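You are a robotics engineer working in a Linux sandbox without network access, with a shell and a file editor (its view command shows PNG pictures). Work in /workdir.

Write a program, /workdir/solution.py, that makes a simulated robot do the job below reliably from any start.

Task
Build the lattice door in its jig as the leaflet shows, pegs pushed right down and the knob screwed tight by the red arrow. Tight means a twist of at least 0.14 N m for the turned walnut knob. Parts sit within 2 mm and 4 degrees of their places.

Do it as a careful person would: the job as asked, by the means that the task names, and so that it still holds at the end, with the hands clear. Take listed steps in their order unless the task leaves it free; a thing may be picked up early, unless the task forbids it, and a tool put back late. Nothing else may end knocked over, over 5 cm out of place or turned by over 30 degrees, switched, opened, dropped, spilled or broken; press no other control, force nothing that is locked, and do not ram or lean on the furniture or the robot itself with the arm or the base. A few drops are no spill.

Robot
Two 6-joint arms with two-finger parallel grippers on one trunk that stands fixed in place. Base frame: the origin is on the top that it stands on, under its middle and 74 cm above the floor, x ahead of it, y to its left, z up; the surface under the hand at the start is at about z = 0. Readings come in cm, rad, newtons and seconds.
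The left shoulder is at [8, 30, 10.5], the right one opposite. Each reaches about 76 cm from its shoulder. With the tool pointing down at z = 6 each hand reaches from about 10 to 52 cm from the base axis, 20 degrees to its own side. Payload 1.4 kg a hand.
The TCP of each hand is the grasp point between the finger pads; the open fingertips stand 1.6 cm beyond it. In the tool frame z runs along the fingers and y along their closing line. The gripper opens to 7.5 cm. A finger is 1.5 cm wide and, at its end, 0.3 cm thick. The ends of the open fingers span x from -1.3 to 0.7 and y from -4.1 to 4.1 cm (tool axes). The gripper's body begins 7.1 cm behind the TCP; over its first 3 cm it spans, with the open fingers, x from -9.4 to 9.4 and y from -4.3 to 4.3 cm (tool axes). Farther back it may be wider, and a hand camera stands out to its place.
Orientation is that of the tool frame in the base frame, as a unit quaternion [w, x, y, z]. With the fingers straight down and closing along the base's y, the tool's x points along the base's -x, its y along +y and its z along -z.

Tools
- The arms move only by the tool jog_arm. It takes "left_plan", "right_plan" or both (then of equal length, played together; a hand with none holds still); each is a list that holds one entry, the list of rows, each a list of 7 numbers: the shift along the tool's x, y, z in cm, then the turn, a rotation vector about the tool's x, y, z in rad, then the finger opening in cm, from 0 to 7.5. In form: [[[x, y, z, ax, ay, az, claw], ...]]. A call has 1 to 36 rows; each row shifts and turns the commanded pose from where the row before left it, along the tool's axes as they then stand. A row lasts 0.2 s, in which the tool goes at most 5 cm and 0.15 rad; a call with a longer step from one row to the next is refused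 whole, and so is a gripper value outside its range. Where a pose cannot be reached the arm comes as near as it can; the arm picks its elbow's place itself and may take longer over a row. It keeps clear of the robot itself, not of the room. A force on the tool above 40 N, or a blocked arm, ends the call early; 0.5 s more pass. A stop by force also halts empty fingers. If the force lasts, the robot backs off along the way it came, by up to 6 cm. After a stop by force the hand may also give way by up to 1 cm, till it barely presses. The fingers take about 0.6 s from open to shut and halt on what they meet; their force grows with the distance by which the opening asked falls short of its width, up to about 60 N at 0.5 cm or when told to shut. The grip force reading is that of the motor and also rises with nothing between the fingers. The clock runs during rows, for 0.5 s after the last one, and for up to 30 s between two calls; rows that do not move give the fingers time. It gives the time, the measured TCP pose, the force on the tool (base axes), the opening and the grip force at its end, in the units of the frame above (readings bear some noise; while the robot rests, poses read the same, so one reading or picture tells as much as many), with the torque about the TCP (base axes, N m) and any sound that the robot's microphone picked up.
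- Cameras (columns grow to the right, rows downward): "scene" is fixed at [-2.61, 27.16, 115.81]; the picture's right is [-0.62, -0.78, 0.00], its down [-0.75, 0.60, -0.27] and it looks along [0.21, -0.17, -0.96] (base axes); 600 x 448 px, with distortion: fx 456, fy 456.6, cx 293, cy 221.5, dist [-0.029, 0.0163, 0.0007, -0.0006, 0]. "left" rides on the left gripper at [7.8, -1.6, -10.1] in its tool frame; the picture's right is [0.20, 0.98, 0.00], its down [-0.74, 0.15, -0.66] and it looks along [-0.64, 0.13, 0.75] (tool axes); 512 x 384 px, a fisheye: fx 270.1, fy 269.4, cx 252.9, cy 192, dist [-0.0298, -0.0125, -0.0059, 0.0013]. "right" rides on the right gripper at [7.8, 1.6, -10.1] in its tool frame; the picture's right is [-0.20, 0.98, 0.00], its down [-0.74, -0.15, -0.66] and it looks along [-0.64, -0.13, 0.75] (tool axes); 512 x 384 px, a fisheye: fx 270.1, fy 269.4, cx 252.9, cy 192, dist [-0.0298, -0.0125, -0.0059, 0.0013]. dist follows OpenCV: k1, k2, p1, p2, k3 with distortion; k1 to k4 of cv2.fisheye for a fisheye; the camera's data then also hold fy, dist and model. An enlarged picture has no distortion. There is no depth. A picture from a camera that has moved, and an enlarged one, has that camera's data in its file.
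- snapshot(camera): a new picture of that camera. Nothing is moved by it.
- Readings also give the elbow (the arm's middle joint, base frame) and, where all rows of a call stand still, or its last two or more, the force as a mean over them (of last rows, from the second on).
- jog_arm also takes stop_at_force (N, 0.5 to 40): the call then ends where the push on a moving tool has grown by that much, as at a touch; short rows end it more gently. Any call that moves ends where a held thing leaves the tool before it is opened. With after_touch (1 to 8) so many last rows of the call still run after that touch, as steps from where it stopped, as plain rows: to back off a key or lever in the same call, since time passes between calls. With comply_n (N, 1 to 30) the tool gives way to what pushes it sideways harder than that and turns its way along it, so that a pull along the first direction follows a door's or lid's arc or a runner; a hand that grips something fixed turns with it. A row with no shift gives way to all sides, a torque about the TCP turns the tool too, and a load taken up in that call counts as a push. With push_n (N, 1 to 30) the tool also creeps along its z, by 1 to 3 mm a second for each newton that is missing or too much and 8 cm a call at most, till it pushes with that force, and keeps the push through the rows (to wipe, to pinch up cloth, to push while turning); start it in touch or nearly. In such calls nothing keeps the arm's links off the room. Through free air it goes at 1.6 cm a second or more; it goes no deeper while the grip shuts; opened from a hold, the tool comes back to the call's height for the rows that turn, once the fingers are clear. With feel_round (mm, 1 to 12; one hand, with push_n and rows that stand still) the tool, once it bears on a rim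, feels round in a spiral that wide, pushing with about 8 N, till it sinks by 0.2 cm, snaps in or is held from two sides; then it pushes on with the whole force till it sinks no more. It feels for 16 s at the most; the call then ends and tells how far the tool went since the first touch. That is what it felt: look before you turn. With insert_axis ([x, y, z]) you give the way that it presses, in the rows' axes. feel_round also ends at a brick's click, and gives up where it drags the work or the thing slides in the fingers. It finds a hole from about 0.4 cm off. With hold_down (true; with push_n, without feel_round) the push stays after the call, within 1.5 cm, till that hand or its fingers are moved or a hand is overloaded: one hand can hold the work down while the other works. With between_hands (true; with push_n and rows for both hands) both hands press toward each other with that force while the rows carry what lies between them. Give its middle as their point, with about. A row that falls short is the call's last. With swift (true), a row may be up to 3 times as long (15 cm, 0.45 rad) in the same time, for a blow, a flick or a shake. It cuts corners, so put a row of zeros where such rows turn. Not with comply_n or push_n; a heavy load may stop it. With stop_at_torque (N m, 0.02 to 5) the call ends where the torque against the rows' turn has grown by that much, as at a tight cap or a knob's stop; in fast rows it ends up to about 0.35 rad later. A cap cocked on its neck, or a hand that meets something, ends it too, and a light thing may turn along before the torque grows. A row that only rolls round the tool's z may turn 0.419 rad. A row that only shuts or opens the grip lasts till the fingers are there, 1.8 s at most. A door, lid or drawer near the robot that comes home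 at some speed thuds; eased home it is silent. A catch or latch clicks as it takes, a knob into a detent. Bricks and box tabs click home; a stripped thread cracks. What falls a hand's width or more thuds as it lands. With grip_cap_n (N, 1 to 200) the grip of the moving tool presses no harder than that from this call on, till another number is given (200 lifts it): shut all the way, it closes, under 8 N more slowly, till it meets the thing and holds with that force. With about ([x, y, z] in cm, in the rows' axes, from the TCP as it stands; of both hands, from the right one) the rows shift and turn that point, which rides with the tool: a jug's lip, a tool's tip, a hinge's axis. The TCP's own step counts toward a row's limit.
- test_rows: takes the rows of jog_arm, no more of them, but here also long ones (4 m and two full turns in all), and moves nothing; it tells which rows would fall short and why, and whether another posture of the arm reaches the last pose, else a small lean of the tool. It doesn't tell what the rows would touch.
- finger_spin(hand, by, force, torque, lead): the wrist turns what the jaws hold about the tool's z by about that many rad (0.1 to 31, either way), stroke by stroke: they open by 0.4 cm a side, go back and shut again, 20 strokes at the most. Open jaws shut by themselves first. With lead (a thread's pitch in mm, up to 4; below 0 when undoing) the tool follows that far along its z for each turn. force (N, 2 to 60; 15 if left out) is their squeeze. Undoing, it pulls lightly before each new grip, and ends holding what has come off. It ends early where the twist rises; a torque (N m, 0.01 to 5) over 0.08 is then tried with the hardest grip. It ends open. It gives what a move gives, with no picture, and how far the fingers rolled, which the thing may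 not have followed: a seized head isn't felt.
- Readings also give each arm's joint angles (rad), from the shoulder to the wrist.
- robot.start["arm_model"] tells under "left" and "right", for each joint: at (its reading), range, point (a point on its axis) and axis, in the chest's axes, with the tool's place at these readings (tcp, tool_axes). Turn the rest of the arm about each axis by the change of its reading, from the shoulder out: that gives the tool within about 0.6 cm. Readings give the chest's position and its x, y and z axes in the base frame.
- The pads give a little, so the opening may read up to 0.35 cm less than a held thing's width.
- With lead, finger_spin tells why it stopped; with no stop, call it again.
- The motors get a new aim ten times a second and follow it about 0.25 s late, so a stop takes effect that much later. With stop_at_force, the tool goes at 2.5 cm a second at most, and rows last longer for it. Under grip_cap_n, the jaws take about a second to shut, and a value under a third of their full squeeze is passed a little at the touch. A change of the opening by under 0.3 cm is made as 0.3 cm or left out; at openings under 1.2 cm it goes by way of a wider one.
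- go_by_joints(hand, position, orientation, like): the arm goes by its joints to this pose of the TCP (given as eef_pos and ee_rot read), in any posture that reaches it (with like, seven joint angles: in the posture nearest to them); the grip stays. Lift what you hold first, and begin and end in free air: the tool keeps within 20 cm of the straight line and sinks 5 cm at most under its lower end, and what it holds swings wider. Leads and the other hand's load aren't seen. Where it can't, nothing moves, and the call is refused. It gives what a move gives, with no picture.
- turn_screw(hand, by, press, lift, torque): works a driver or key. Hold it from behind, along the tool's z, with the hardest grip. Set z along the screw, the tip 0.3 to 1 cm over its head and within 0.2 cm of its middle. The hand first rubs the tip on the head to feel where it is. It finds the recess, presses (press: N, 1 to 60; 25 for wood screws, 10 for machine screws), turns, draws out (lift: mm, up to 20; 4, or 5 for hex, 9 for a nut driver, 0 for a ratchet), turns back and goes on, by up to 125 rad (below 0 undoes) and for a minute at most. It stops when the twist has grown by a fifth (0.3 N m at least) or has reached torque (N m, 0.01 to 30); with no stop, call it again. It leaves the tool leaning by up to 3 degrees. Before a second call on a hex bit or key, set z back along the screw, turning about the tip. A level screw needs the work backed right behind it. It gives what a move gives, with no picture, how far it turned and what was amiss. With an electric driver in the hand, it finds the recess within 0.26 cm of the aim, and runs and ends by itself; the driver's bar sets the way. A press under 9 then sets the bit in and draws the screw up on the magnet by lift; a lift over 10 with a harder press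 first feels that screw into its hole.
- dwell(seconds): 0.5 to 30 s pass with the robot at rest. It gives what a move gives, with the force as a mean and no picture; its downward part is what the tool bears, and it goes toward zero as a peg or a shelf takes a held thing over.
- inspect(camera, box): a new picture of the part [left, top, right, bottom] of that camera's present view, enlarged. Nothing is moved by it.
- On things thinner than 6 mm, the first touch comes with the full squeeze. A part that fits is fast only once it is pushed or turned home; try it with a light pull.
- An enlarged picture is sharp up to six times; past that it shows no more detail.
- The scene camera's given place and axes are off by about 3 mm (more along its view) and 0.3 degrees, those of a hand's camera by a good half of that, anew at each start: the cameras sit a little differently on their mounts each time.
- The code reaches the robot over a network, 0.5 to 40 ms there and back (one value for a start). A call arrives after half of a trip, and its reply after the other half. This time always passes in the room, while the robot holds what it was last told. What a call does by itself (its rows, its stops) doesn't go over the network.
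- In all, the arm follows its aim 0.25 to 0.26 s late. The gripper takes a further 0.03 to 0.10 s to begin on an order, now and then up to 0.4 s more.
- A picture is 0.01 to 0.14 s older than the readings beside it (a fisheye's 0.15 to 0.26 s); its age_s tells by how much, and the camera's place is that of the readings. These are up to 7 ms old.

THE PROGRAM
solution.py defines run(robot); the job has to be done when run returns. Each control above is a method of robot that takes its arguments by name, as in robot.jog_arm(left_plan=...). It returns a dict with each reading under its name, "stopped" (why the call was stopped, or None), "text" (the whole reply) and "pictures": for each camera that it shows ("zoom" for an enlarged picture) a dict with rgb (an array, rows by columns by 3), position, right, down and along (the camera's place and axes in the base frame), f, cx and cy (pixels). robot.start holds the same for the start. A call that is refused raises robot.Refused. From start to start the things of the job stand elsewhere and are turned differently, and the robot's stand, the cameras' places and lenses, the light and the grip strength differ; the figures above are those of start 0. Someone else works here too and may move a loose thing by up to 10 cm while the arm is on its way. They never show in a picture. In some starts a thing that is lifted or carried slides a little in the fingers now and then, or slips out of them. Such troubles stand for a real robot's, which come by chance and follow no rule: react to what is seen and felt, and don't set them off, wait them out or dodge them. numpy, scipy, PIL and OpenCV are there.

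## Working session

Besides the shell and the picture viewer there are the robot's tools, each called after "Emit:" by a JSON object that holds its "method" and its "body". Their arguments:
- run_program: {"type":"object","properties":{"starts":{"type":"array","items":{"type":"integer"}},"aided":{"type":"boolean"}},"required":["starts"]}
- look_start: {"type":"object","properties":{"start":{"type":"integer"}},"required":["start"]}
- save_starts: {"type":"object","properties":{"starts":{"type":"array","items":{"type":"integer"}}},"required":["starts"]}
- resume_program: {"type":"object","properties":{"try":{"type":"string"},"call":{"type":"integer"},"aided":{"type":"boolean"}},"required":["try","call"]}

Start 0 reads:
time_s: 0.0
left_eef_pos: [39.78, 29.69, 10.79]
left_ee_rot: [-0.011, 0.0, 1.0, -0.002]
left_wrist_force: [0.3, -0.2, -0.9]
left_ft_torque: [0.01, -0.04, 0.02]
left_width: 7.5
left_finger_force: 0.1
left_joint angles: [0.007, 0.449, 0.0, 1.344, 1.368, 1.566, 0.005]
left_elbow: [19.5, 29.9, 34.3]
right_eef_pos: [39.83, -29.76, 12.53]
right_ee_rot: [-0.012, -0.007, 1.0, 0.002]
right_wrist_force: [0.5, 0.5, 0.2]
right_ft_torque: [-0.02, 0.01, -0.01]
right_width: 7.5
right_finger_force: 0.0
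right_joint angles: [0.007, 0.459, 0.0, 1.262, 1.445, 1.567, -0.007]
right_elbow: [19.71, -29.93, 34.19]
chest position: [0.01, -0.02, 10.49]
chest axes: [[1.0, 0.0, 0.0], [0.0, 1.0, 0.0], [0.0, 0.0, 1.0]]
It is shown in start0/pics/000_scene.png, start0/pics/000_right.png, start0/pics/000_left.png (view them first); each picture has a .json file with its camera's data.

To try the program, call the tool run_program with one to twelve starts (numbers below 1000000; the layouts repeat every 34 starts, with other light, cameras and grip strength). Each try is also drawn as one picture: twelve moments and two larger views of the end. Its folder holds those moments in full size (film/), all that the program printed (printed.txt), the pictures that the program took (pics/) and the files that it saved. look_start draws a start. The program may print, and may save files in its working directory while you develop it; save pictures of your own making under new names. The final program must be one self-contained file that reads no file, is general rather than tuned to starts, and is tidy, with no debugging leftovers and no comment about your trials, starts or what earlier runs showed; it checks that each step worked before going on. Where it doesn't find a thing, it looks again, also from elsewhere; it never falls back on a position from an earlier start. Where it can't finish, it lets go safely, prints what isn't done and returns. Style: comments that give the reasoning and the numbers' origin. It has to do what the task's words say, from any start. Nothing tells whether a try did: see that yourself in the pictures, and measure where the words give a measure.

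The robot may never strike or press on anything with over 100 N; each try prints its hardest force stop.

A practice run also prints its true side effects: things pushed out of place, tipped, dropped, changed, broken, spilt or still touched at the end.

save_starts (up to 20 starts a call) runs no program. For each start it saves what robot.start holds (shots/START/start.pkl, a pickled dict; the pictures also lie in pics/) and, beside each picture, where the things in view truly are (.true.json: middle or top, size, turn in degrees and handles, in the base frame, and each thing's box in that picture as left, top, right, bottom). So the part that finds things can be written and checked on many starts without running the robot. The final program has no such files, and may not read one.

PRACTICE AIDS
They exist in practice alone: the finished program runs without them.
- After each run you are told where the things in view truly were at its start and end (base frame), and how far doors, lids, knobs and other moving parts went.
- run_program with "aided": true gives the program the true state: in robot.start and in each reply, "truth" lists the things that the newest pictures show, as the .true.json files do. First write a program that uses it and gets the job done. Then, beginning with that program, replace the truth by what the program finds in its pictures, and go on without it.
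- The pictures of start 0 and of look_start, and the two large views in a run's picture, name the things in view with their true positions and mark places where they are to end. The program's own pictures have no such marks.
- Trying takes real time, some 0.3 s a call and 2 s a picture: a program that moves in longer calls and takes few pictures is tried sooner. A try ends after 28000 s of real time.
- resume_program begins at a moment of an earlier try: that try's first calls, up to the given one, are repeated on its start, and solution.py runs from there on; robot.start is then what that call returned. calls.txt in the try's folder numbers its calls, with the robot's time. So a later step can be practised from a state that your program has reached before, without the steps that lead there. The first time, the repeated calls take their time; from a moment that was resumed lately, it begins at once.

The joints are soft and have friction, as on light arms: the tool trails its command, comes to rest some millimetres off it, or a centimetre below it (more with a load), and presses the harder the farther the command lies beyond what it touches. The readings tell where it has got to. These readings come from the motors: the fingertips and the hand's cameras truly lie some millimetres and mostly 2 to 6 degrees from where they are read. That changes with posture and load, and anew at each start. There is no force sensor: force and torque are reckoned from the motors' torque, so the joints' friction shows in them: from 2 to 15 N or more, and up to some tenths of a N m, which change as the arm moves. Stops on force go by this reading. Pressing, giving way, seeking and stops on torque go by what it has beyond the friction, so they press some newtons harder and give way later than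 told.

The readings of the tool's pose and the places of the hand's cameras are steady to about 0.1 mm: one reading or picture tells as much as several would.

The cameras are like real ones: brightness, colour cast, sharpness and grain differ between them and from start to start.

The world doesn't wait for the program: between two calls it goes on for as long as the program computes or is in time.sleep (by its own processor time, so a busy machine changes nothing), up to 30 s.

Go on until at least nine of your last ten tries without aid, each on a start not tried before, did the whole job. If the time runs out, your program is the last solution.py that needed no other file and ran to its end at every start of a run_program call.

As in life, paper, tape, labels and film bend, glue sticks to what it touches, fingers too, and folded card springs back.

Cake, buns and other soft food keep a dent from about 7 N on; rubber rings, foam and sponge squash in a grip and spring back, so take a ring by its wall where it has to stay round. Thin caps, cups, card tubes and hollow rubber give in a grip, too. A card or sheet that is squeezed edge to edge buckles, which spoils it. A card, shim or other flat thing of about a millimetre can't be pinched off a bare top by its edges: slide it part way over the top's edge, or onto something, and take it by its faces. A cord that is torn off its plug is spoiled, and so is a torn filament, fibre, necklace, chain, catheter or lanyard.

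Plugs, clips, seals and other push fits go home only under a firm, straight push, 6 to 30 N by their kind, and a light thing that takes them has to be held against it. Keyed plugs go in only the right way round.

```bash
cd /workdir; ls -laR . | head -50; nproc; free -g; python3 -c "import cv2, scipy, numpy; print(cv2.__version__, scipy.__version__, numpy.__version__)"; python3 --version; pip list 2>/dev/null
```

```text
.:
total 16
drwxr-xr-x  4 agent agent 4096 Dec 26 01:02 .
drwxr-xr-x 22 root  root  4096 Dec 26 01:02 ..
drwxr-xr-x  2 agent agent 4096 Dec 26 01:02 pics
drwxr-xr-x  3 agent agent 4096 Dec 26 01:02 start0

./pics:
total 8
drwxr-xr-x 2 agent agent 4096 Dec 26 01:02 .
drwxr-xr-x 4 agent agent 4096 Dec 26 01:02 ..

./start0:
total 12
drwxr-xr-x 3 agent agent 4096 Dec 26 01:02 .
drwxr-xr-x 4 agent agent 4096 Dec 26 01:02 ..
drwxr-xr-x 2 agent agent 4096 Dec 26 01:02 pics

./start0/pics:
total 924
drwxr-xr-x 2 agent agent   4096 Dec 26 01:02 .
drwxr-xr-x 3 agent agent   4096 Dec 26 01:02 ..
-rw-r--r-- 1 agent agent    270 Jan  1  1970 000_left.json
-rw-r--r-- 1 agent agent 253685 Jan  1  1970 000_left.png
-rw-r--r-- 1 agent agent    273 Jan  1  1970 000_right.json
-rw-r--r-- 1 agent agent 270245 Jan  1  1970 000_right.png
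-rw-r--r-- 1 agent agent    275 Jan  1  1970 000_scene.json
-rw-r--r-- 1 agent agent 400351 Jan  1  1970 000_scene.png
2
               total        used        free      shared  buff/cache   available
Mem:               3           0           3           0           0           3
Swap:              0           0           0
4.12.0 1.16.1 2.3.5
Python 3.13.15
```

View /workdir/start0/pics/000_scene.png

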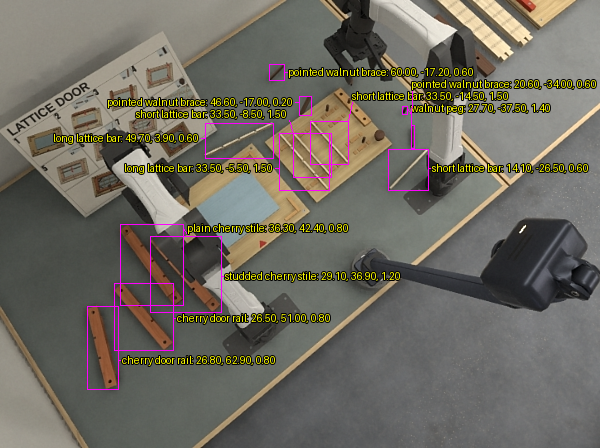

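View /workdir/start0/pics/000_right.png

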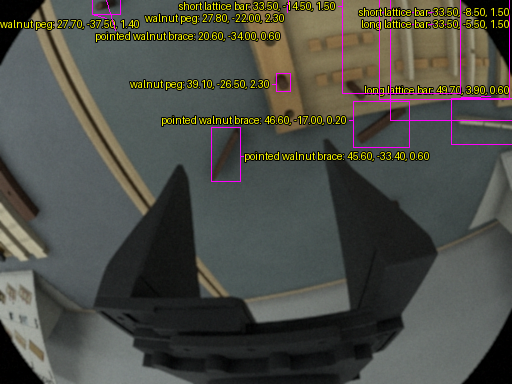

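View /workdir/start0/pics/000_left.png

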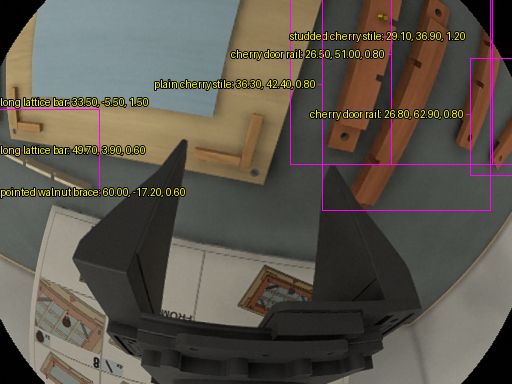

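Emit:
{"method": "save_starts", "body": {"starts": [0,1,2,3,4,5,6,7,8,9,10,11,12,13,14,15,16,17,18,19]}}

```text
shots/0: start.pkl, pics/000_scene.true.json, pics/000_right.true.json, pics/000_left.true.json
shots/1: start.pkl, pics/000_scene.true.json, pics/000_right.true.json, pics/000_left.true.json
shots/2: start.pkl, pics/000_scene.true.json, pics/000_right.true.json, pics/000_left.true.json
shots/3: start.pkl, pics/000_scene.true.json, pics/000_right.true.json, pics/000_left.true.json
shots/4: start.pkl, pics/000_scene.true.json, pics/000_right.true.json, pics/000_left.true.json
shots/5: start.pkl, pics/000_scene.true.json, pics/000_right.true.json, pics/000_left.true.json
shots/6: start.pkl, pics/000_scene.true.json, pics/000_right.true.json, pics/000_left.true.json
shots/7: start.pkl, pics/000_scene.true.json, pics/000_right.true.json, pics/000_left.true.json
shots/8: start.pkl, pics/000_scene.true.json, pics/000_right.true.json, pics/000_left.true.json
shots/9: start.pkl, pics/000_scene.true.json, pics/000_right.true.json, pics/000_left.true.json
shots/10: start.pkl, pics/000_scene.true.json, pics/000_right.true.json, pics/000_left.true.json
shots/11: start.pkl, pics/000_scene.true.json, pics/000_right.true.json, pics/000_left.true.json
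shots/12: start.pkl, pics/000_scene.true.json, pics/000_right.true.json, pics/000_left.true.json
shots/13: start.pkl, pics/000_scene.true.json, pics/000_right.true.json, pics/000_left.true.json
shots/14: start.pkl, pics/000_scene.true.json, pics/000_right.true.json, pics/000_left.true.json
shots/15: start.pkl, pics/000_scene.true.json, pics/000_right.true.json, pics/000_left.true.json
shots/16: start.pkl, pics/000_scene.true.json, pics/000_right.true.json, pics/000_left.true.json
shots/17: start.pkl, pics/000_scene.true.json, pics/000_right.true.json, pics/000_left.true.json
shots/18: start.pkl, pics/000_scene.true.json, pics/000_right.true.json, pics/000_left.true.json
shots/19: start.pkl, pics/000_scene.true.json, pics/000_right.true.json, pics/000_left.true.json
```

```bash
cd /workdir; cat start0/pics/*.json; ls -R shots | head -40; ls pics | head
```

```text
{"position": [32.12, 28.18, 21.04], "right": [-0.2014, 0.9795, -0.0], "down": [0.7518, 0.1545, 0.641], "along": [0.6279, 0.1291, -0.7675], "f": 270.1, "cx": 252.9, "cy": 192.0, "fy": 269.4, "dist": [-0.0298, -0.0125, -0.0059, 0.0013], "model": "fisheye", "age_s": 0.228}{"position": [32.3, -28.28, 22.82], "right": [0.1904, 0.9817, -0.002], "down": [0.7562, -0.1454, 0.6379], "along": [0.626, -0.1229, -0.7701], "f": 270.1, "cx": 252.9, "cy": 192.0, "fy": 269.4, "dist": [-0.0298, -0.0125, -0.0059, 0.0013], "model": "fisheye", "age_s": 0.223}{"position": [-2.61, 27.16, 115.81], "right": [-0.6246, -0.7809, 0.0], "down": [-0.7519, 0.6014, -0.2701], "along": [0.2109, -0.1687, -0.9628], "f": 456.0, "cx": 293.0, "cy": 221.5, "fy": 456.6, "dist": [-0.029, 0.0163, 0.0007, -0.0006, 0], "model": "radial", "age_s": 0.075}shots:
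0
1
10
11
12
13
14
15
16
17
18
19
2
3
4
5
6
7
8
9

shots/0:
pics
start.pkl

shots/0/pics:
000_left.json
000_left.png
000_left.true.json
000_right.json
000_right.png
000_right.true.json
000_scene.json
000_scene.png
000_scene.true.json

shots/1:
pics
start.pkl
```

```bash
cd /workdir; python3 - <<'E'
import json,pickle
for c in ['scene','left','right']:
    d=json.load(open(f'shots/0/pics/000_{c}.true.json'))
    print(c, type(d))
    if isinstance(d,dict):
        for k,v in d.items(): print(k,v)
    else:
        for v in d: print(v)
s=pickle.load(open('shots/0/start.pkl','rb'))
for k,v in s.items():
    if k!='pictures': print(k,':',v)
for k,v in s['pictures'].items(): print(k,{a:(b if a!='rgb' else b.shape) for a,b in v.items()})
E
```

```text
scene <class 'dict'>
time_s 0.0
things [{'name': 'studded cherry stile', 'centre': [29.1, 36.9, 1.2], 'size': [24.7, 2.6, 2.4], 'yaw': 4.0, 'tilt': 0, 'foot_top_z': [0.0, 2.4], 'box': [150, 236, 221, 312]}, {'name': 'cherry door rail', 'centre': [26.5, 51.0, 0.8], 'size': [19.7, 2.6, 1.6], 'yaw': -175.0, 'tilt': 0, 'foot_top_z': [0.0, 1.6], 'box': [114, 283, 173, 350]}, {'name': 'plain cherry stile', 'centre': [36.3, 42.4, 0.8], 'size': [24.7, 2.6, 1.6], 'yaw': -180.0, 'tilt': 0, 'foot_top_z': [0.0, 1.6], 'box': [120, 224, 183, 305]}, {'name': 'cherry door rail', 'centre': [26.8, 62.9, 0.8], 'size': [19.7, 2.6, 1.6], 'yaw': -19.0, 'tilt': 0, 'foot_top_z': [0.0, 1.6], 'box': [87, 306, 118, 389]}, {'name': 'long lattice bar', 'centre': [49.7, 3.9, 0.6], 'size': [20.6, 0.5, 1.2], 'yaw': -101.0, 'tilt': 0, 'foot_top_z': [0.0, 1.2], 'box': [205, 123, 273, 158]}, {'name': 'long lattice bar', 'centre': [33.5, -5.5, 1.5], 'size': [20.6, 0.5, 1.2], 'yaw': 0.0, 'tilt': 0, 'foot_top_z': [0.9, 2.1], 'box': [279, 133, 329, 190]}, {'name': 'short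 lattice bar', 'centre': [33.5, -8.5, 1.5], 'size': [15.6, 0.5, 1.2], 'yaw': 0.0, 'tilt': 0, 'foot_top_z': [0.9, 2.1], 'box': [293, 133, 331, 177]}, {'name': 'short lattice bar', 'centre': [14.1, -26.5, 0.6], 'size': [15.6, 0.5, 1.2], 'yaw': 97.0, 'tilt': 0, 'foot_top_z': [0.0, 1.2], 'box': [388, 149, 428, 190]}, {'name': 'short lattice bar', 'centre': [33.5, -14.5, 1.5], 'size': [15.6, 0.5, 1.2], 'yaw': 0.0, 'tilt': 0, 'foot_top_z': [0.9, 2.1], 'box': [310, 121, 348, 164]}, {'name': 'pointed walnut brace', 'centre': [45.6, -33.4, 0.6], 'size': [6.3, 0.4, 1.2], 'yaw': -42.0, 'tilt': 0, 'foot_top_z': [0.0, 1.2]}, {'name': 'walnut peg', 'centre': [27.8, -22.0, 2.3], 'size': [0.8, 0.8, 2.8], 'yaw': 179.0, 'tilt': 0, 'foot_top_z': [0.9, 3.7]}, {'name': 'pointed walnut brace', 'centre': [60.0, -17.2, 0.6], 'size': [6.3, 0.4, 1.2], 'yaw': -79.0, 'tilt': 0, 'foot_top_z': [0.0, 1.2], 'box': [269, 64, 284, 80]}, {'name': 'walnut peg', 'centre': [27.7, -37.5, 1.4], 'size': [0.8, 0.8, 2.8], 'yaw': -71.0, 'tilt': 0, 'foot_top_z': [0.0, 2.8], 'box': [402, 106, 407, 114]}, {'name': 'pointed walnut brace', 'centre': [46.6, -17.0, 0.2], 'size': [6.3, 0.4, 1.2], 'yaw': 117.0, 'tilt': 90, 'foot_top_z': [0.0, 0.4], 'box': [299, 96, 311, 115]}, {'name': 'walnut peg', 'centre': [39.1, -26.5, 2.3], 'size': [0.8, 0.8, 2.8], 'yaw': -90.0, 'tilt': 0, 'foot_top_z': [0.9, 3.7]}, {'name': 'pointed walnut brace', 'centre': [20.6, -34.0, 0.6], 'size': [6.3, 0.4, 1.2], 'yaw': -42.0, 'tilt': 0, 'foot_top_z': [0.0, 1.2], 'box': [411, 125, 414, 148]}]
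left <class 'dict'>
time_s 0.0
things [{'name': 'studded cherry stile', 'centre': [29.1, 36.9, 1.2], 'size': [24.7, 2.6, 2.4], 'yaw': 4.0, 'tilt': 0, 'foot_top_z': [0.0, 2.4], 'box': [290, -91, 492, 164]}, {'name': 'cherry door rail', 'centre': [26.5, 51.0, 0.8], 'size': [19.7, 2.6, 1.6], 'yaw': -175.0, 'tilt': 0, 'foot_top_z': [0.0, 1.6], 'box': [391, -51, 537, 164]}, {'name': 'plain cherry stile', 'centre': [36.3, 42.4, 0.8], 'size': [24.7, 2.6, 1.6], 'yaw': -180.0, 'tilt': 0, 'foot_top_z': [0.0, 1.6], 'box': [322, -37, 490, 210]}, {'name': 'cherry door rail', 'centre': [26.8, 62.9, 0.8], 'size': [19.7, 2.6, 1.6], 'yaw': -19.0, 'tilt': 0, 'foot_top_z': [0.0, 1.6], 'box': [470, 58, 538, 175]}, {'name': 'long lattice bar', 'centre': [49.7, 3.9, 0.6], 'size': [20.6, 0.5, 1.2], 'yaw': -101.0, 'tilt': 0, 'foot_top_z': [0.0, 1.2], 'box': [-21, 109, 99, 194]}, {'name': 'long lattice bar', 'centre': [33.5, -5.5, 1.5], 'size': [20.6, 0.5, 1.2], 'yaw': 0.0, 'tilt': 0, 'foot_top_z': [0.9, 2.1], 'box': [-26, 87, -10, 122]}, {'name': 'short lattice bar', 'centre': [33.5, -8.5, 1.5], 'size': [15.6, 0.5, 1.2], 'yaw': 0.0, 'tilt': 0, 'foot_top_z': [0.9, 2.1]}, {'name': 'short lattice bar', 'centre': [14.1, -26.5, 0.6], 'size': [15.6, 0.5, 1.2], 'yaw': 97.0, 'tilt': 0, 'foot_top_z': [0.0, 1.2]}, {'name': 'short lattice bar', 'centre': [33.5, -14.5, 1.5], 'size': [15.6, 0.5, 1.2], 'yaw': 0.0, 'tilt': 0, 'foot_top_z': [0.9, 2.1]}, {'name': 'pointed walnut brace', 'centre': [45.6, -33.4, 0.6], 'size': [6.3, 0.4, 1.2], 'yaw': -42.0, 'tilt': 0, 'foot_top_z': [0.0, 1.2]}, {'name': 'walnut peg', 'centre': [27.8, -22.0, 2.3], 'size': [0.8, 0.8, 2.8], 'yaw': 179.0, 'tilt': 0, 'foot_top_z': [0.9, 3.7]}, {'name': 'pointed walnut brace', 'centre': [60.0, -17.2, 0.6], 'size': [6.3, 0.4, 1.2], 'yaw':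 -79.0, 'tilt': 0, 'foot_top_z': [0.0, 1.2], 'box': [-32, 190, -18, 198]}, {'name': 'walnut peg', 'centre': [27.7, -37.5, 1.4], 'size': [0.8, 0.8, 2.8], 'yaw': -71.0, 'tilt': 0, 'foot_top_z': [0.0, 2.8]}, {'name': 'pointed walnut brace', 'centre': [46.6, -17.0, 0.2], 'size': [6.3, 0.4, 1.2], 'yaw': 117.0, 'tilt': 90, 'foot_top_z': [0.0, 0.4]}, {'name': 'walnut peg', 'centre': [39.1, -26.5, 2.3], 'size': [0.8, 0.8, 2.8], 'yaw': -90.0, 'tilt': 0, 'foot_top_z': [0.9, 3.7]}, {'name': 'pointed walnut brace', 'centre': [20.6, -34.0, 0.6], 'size': [6.3, 0.4, 1.2], 'yaw': -42.0, 'tilt': 0, 'foot_top_z': [0.0, 1.2]}]
right <class 'dict'>
time_s 0.0
things [{'name': 'studded cherry stile', 'centre': [29.1, 36.9, 1.2], 'size': [24.7, 2.6, 2.4], 'yaw': 4.0, 'tilt': 0, 'foot_top_z': [0.0, 2.4]}, {'name': 'cherry door rail', 'centre': [26.5, 51.0, 0.8], 'size': [19.7, 2.6, 1.6], 'yaw': -175.0, 'tilt': 0, 'foot_top_z': [0.0, 1.6]}, {'name': 'plain cherry stile', 'centre': [36.3, 42.4, 0.8], 'size': [24.7, 2.6, 1.6], 'yaw': -180.0, 'tilt': 0, 'foot_top_z': [0.0, 1.6]}, {'name': 'cherry door rail', 'centre': [26.8, 62.9, 0.8], 'size': [19.7, 2.6, 1.6], 'yaw': -19.0, 'tilt': 0, 'foot_top_z': [0.0, 1.6]}, {'name': 'long lattice bar', 'centre': [49.7, 3.9, 0.6], 'size': [20.6, 0.5, 1.2], 'yaw': -101.0, 'tilt': 0, 'foot_top_z': [0.0, 1.2], 'box': [451, 98, 529, 144]}, {'name': 'long lattice bar', 'centre': [33.5, -5.5, 1.5], 'size': [20.6, 0.5, 1.2], 'yaw': 0.0, 'tilt': 0, 'foot_top_z': [0.9, 2.1], 'box': [390, -67, 527, 120]}, {'name': 'short lattice bar', 'centre': [33.5, -8.5, 1.5], 'size': [15.6, 0.5, 1.2], 'yaw': 0.0, 'tilt': 0, 'foot_top_z': [0.9, 2.1], 'box': [379, -72, 509, 99]}, {'name': 'short lattice bar', 'centre': [14.1, -26.5, 0.6], 'size': [15.6, 0.5, 1.2], 'yaw': 97.0, 'tilt':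 0, 'foot_top_z': [0.0, 1.2]}, {'name': 'short lattice bar', 'centre': [33.5, -14.5, 1.5], 'size': [15.6, 0.5, 1.2], 'yaw': 0.0, 'tilt': 0, 'foot_top_z': [0.9, 2.1], 'box': [342, -82, 460, 93]}, {'name': 'pointed walnut brace', 'centre': [45.6, -33.4, 0.6], 'size': [6.3, 0.4, 1.2], 'yaw': -42.0, 'tilt': 0, 'foot_top_z': [0.0, 1.2], 'box': [211, 127, 240, 181]}, {'name': 'walnut peg', 'centre': [27.8, -22.0, 2.3], 'size': [0.8, 0.8, 2.8], 'yaw': 179.0, 'tilt': 0, 'foot_top_z': [0.9, 3.7], 'box': [291, -70, 316, -52]}, {'name': 'pointed walnut brace', 'centre': [60.0, -17.2, 0.6], 'size': [6.3, 0.4, 1.2], 'yaw': -79.0, 'tilt': 0, 'foot_top_z': [0.0, 1.2]}, {'name': 'walnut peg', 'centre': [27.7, -37.5, 1.4], 'size': [0.8, 0.8, 2.8], 'yaw': -71.0, 'tilt': 0, 'foot_top_z': [0.0, 2.8], 'box': [92, -5, 120, 14]}, {'name': 'pointed walnut brace', 'centre': [46.6, -17.0, 0.2], 'size': [6.3, 0.4, 1.2], 'yaw': 117.0, 'tilt': 90, 'foot_top_z': [0.0, 0.4], 'box': [353, 101, 409, 147]}, {'name': 'walnut peg', 'centre': [39.1, -26.5, 2.3], 'size': [0.8, 0.8, 2.8], 'yaw': -90.0, 'tilt': 0, 'foot_top_z': [0.9, 3.7], 'box': [276, 73, 290, 91]}, {'name': 'pointed walnut brace', 'centre': [20.6, -34.0, 0.6], 'size': [6.3, 0.4, 1.2], 'yaw': -42.0, 'tilt': 0, 'foot_top_z': [0.0, 1.2], 'box': [95, -74, 135, -37]}]
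stopped : None
text : time_s: 0.0
left_eef_pos: [39.78, 29.69, 10.79]
left_ee_rot: [-0.011, 0.0, 1.0, -0.002]
left_wrist_force: [0.3, -0.2, -0.9]
left_ft_torque: [0.01, -0.04, 0.02]
left_width: 7.5
left_finger_force: 0.1
left_joint angles: [0.007, 0.449, 0.0, 1.344, 1.368, 1.566, 0.005]
left_elbow: [19.5, 29.9, 34.3]
right_eef_pos: [39.83, -29.76, 12.53]
right_ee_rot: [-0.012, -0.007, 1.0, 0.002]
right_wrist_force: [0.5, 0.5, 0.2]
right_ft_torque: [-0.02, 0.01, -0.01]
right_width: 7.5
right_finger_force: 0.0
right_joint angles: [0.007, 0.459, 0.0, 1.262, 1.445, 1.567, -0.007]
right_elbow: [19.71, -29.93, 34.19]
chest position: [0.01, -0.02, 10.49]
chest axes: [[1.0, 0.0, 0.0], [0.0, 1.0, 0.0], [0.0, 0.0, 1.0]]
time_s : 0.0
left_eef_pos : [39.78, 29.69, 10.79]
left_ee_rot : [-0.011, 0.0, 1.0, -0.002]
left_wrist_force : [0.3, -0.2, -0.9]
left_ft_torque : [0.01, -0.04, 0.02]
left_width : 7.5
left_finger_force : 0.1
left_joint angles : [0.007, 0.449, 0.0, 1.344, 1.368, 1.566, 0.005]
left_elbow : [19.5, 29.9, 34.3]
right_eef_pos : [39.83, -29.76, 12.53]
right_ee_rot : [-0.012, -0.007, 1.0, 0.002]
right_wrist_force : [0.5, 0.5, 0.2]
right_ft_torque : [-0.02, 0.01, -0.01]
right_width : 7.5
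right_finger_force : 0.0
right_joint angles : [0.007, 0.459, 0.0, 1.262, 1.445, 1.567, -0.007]
right_elbow : [19.71, -29.93, 34.19]
chest position : [0.01, -0.02, 10.49]
chest axes : [[1.0, 0.0, 0.0], [0.0, 1.0, 0.0], [0.0, 0.0, 1.0]]
arm_model : {'left': {'at': [0.00663, 0.44907, 0.0, 1.34425, 1.36869, 1.56643, 0.00576], 'range': [[-2.58309, 3.01942], [-1.53589, 2.05949], [0.0, 0.0], [0.03491, 3.05433], [-1.53589, 1.53589], [0.03491, 3.10669], [-2.05949, 2.05949]], 'point': [[6.0, 30.0, -4.09], [8.0, 29.98, 0.0], [8.0, 29.98, 0.0], [19.46, 29.91, 23.79], [44.68, 29.74, 24.23], [48.48, 29.72, 16.75], [44.46, 29.73, 13.3]], 'axis': [[0.0, 0.0, -1.0], [0.0066, 1.0, 0.0], [0.0, 0.0, 0.0], [0.0066, 1.0, 0.0], [0.0066, 1.0, 0.0], [0.9998, -0.0066, -0.0205], [0.0205, 0.0043, 0.9998]], 'slides': [False, False, False, False, False, False, False], 'tcp': [39.79, 29.68, 0.29], 'tool_axes': [[-0.9998, 0.0009, 0.0205], [0.0008, 1.0, -0.0043], [-0.0205, -0.0043, -0.9998]]}, 'right': {'at': [0.00646, 0.45972, 0.0, 1.26117, 1.44583, 1.568, -0.00716], 'range': [[-2.58309, 3.01942], [-1.53589, 2.05949], [0.0, 0.0], [0.03491, 3.05433], [-1.53589, 1.53589], [0.03491, 3.10669], [-2.05949, 2.05949]], 'point': [[6.0, -30.0, -4.09], [8.0, -29.98, 0.0], [8.0, -29.98, 0.0], [19.71, -29.91, 23.66], [44.83, -29.75, 25.93], [48.6, -29.73, 18.44], [44.56, -29.74, 15.01]], 'axis': [[0.0, 0.0, 1.0], [-0.0064, 1.0, 0.0], [0.0, 0.0, 0.0], [-0.0064, 1.0, 0.0], [-0.0064, 1.0, 0.0], [-0.9997, -0.0064, 0.0251], [-0.0251, 0.0026, -0.9997]], 'slides': [False, False, False, False, False, False, False], 'tcp': [39.83, -29.77, 2.02], 'tool_axes': [[-0.9996, -0.0136, 0.0251], [-0.0135, 0.9999, 0.003], [-0.0251, 0.0026, -0.9997]]}}
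scene {'position': array([ -2.61,  27.16, 115.81]), 'right': array([-0.6246, -0.7809,  0.    ]), 'down': array([-0.7519,  0.6014, -0.2701]), 'along': array([ 0.2109, -0.1687, -0.9628]), 'f': 456.0, 'cx': 293.0, 'cy': 221.5, 'fy': 456.6, 'dist': array([-0.029 ,  0.0163,  0.0007, -0.0006,  0.    ]), 'model': 'radial', 'age_s': 0.075, 'rgb': (448, 600, 3)}
right {'position': array([ 32.3 , -28.28,  22.82]), 'right': array([ 0.1904,  0.9817, -0.002 ]), 'down': array([ 0.7562, -0.1454,  0.6379]), 'along': array([ 0.626 , -0.1229, -0.7701]), 'f': 270.1, 'cx': 252.9, 'cy': 192.0, 'fy': 269.4, 'dist': array([-0.0298, -0.0125, -0.0059,  0.0013]), 'model': 'fisheye', 'age_s': 0.223, 'rgb': (384, 512, 3)}
left {'position': array([32.12, 28.18, 21.04]), 'right': array([-0.2014,  0.9795, -0.    ]), 'down': array([0.7518, 0.1545, 0.641 ]), 'along': array([ 0.6279,  0.1291, -0.7675]), 'f': 270.1, 'cx': 252.9, 'cy': 192.0, 'fy': 269.4, 'dist': array([-0.0298, -0.0125, -0.0059,  0.0013]), 'model': 'fisheye', 'age_s': 0.228, 'rgb': (384, 512, 3)}
```

Emit:
{"method": "save_starts", "body": {"starts": [20,21,22,23,24,25,26,27,28,29,30,31,32,33]}}

```text
shots/20: start.pkl, pics/000_scene.true.json, pics/000_right.true.json, pics/000_left.true.json
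shots/21: start.pkl, pics/000_scene.true.json, pics/000_right.true.json, pics/000_left.true.json
shots/22: start.pkl, pics/000_scene.true.json, pics/000_right.true.json, pics/000_left.true.json
shots/23: start.pkl, pics/000_scene.true.json, pics/000_right.true.json, pics/000_left.true.json
shots/24: start.pkl, pics/000_scene.true.json, pics/000_right.true.json, pics/000_left.true.json
shots/25: start.pkl, pics/000_scene.true.json, pics/000_right.true.json, pics/000_left.true.json
shots/26: start.pkl, pics/000_scene.true.json, pics/000_right.true.json, pics/000_left.true.json
shots/27: start.pkl, pics/000_scene.true.json, pics/000_right.true.json, pics/000_left.true.json
shots/28: start.pkl, pics/000_scene.true.json, pics/000_right.true.json, pics/000_left.true.json
shots/29: start.pkl, pics/000_scene.true.json, pics/000_right.true.json, pics/000_left.true.json
shots/30: start.pkl, pics/000_scene.true.json, pics/000_right.true.json, pics/000_left.true.json
shots/31: start.pkl, pics/000_scene.true.json, pics/000_right.true.json, pics/000_left.true.json
shots/32: start.pkl, pics/000_scene.true.json, pics/000_right.true.json, pics/000_left.true.json
shots/33: start.pkl, pics/000_scene.true.json, pics/000_right.true.json, pics/000_left.true.json
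```

```bash
cd /workdir; mkdir -p tmp; python3 - <<'E'
from PIL import Image
for k in range(3):
    im=Image.new('RGB',(1800,448*4))
    for j in range(12):
        s=k*12+j
        if s>33: break
        im.paste(Image.open(f'shots/{s}/pics/000_scene.png'),((j%3)*600,(j//3)*448))
    im.save(f'tmp/m{k}.png')
Image.open('shots/0/pics/000_scene.png').resize((1800,1344),Image.LANCZOS).save('tmp/a.png')
E
```

```text
(no output)
```

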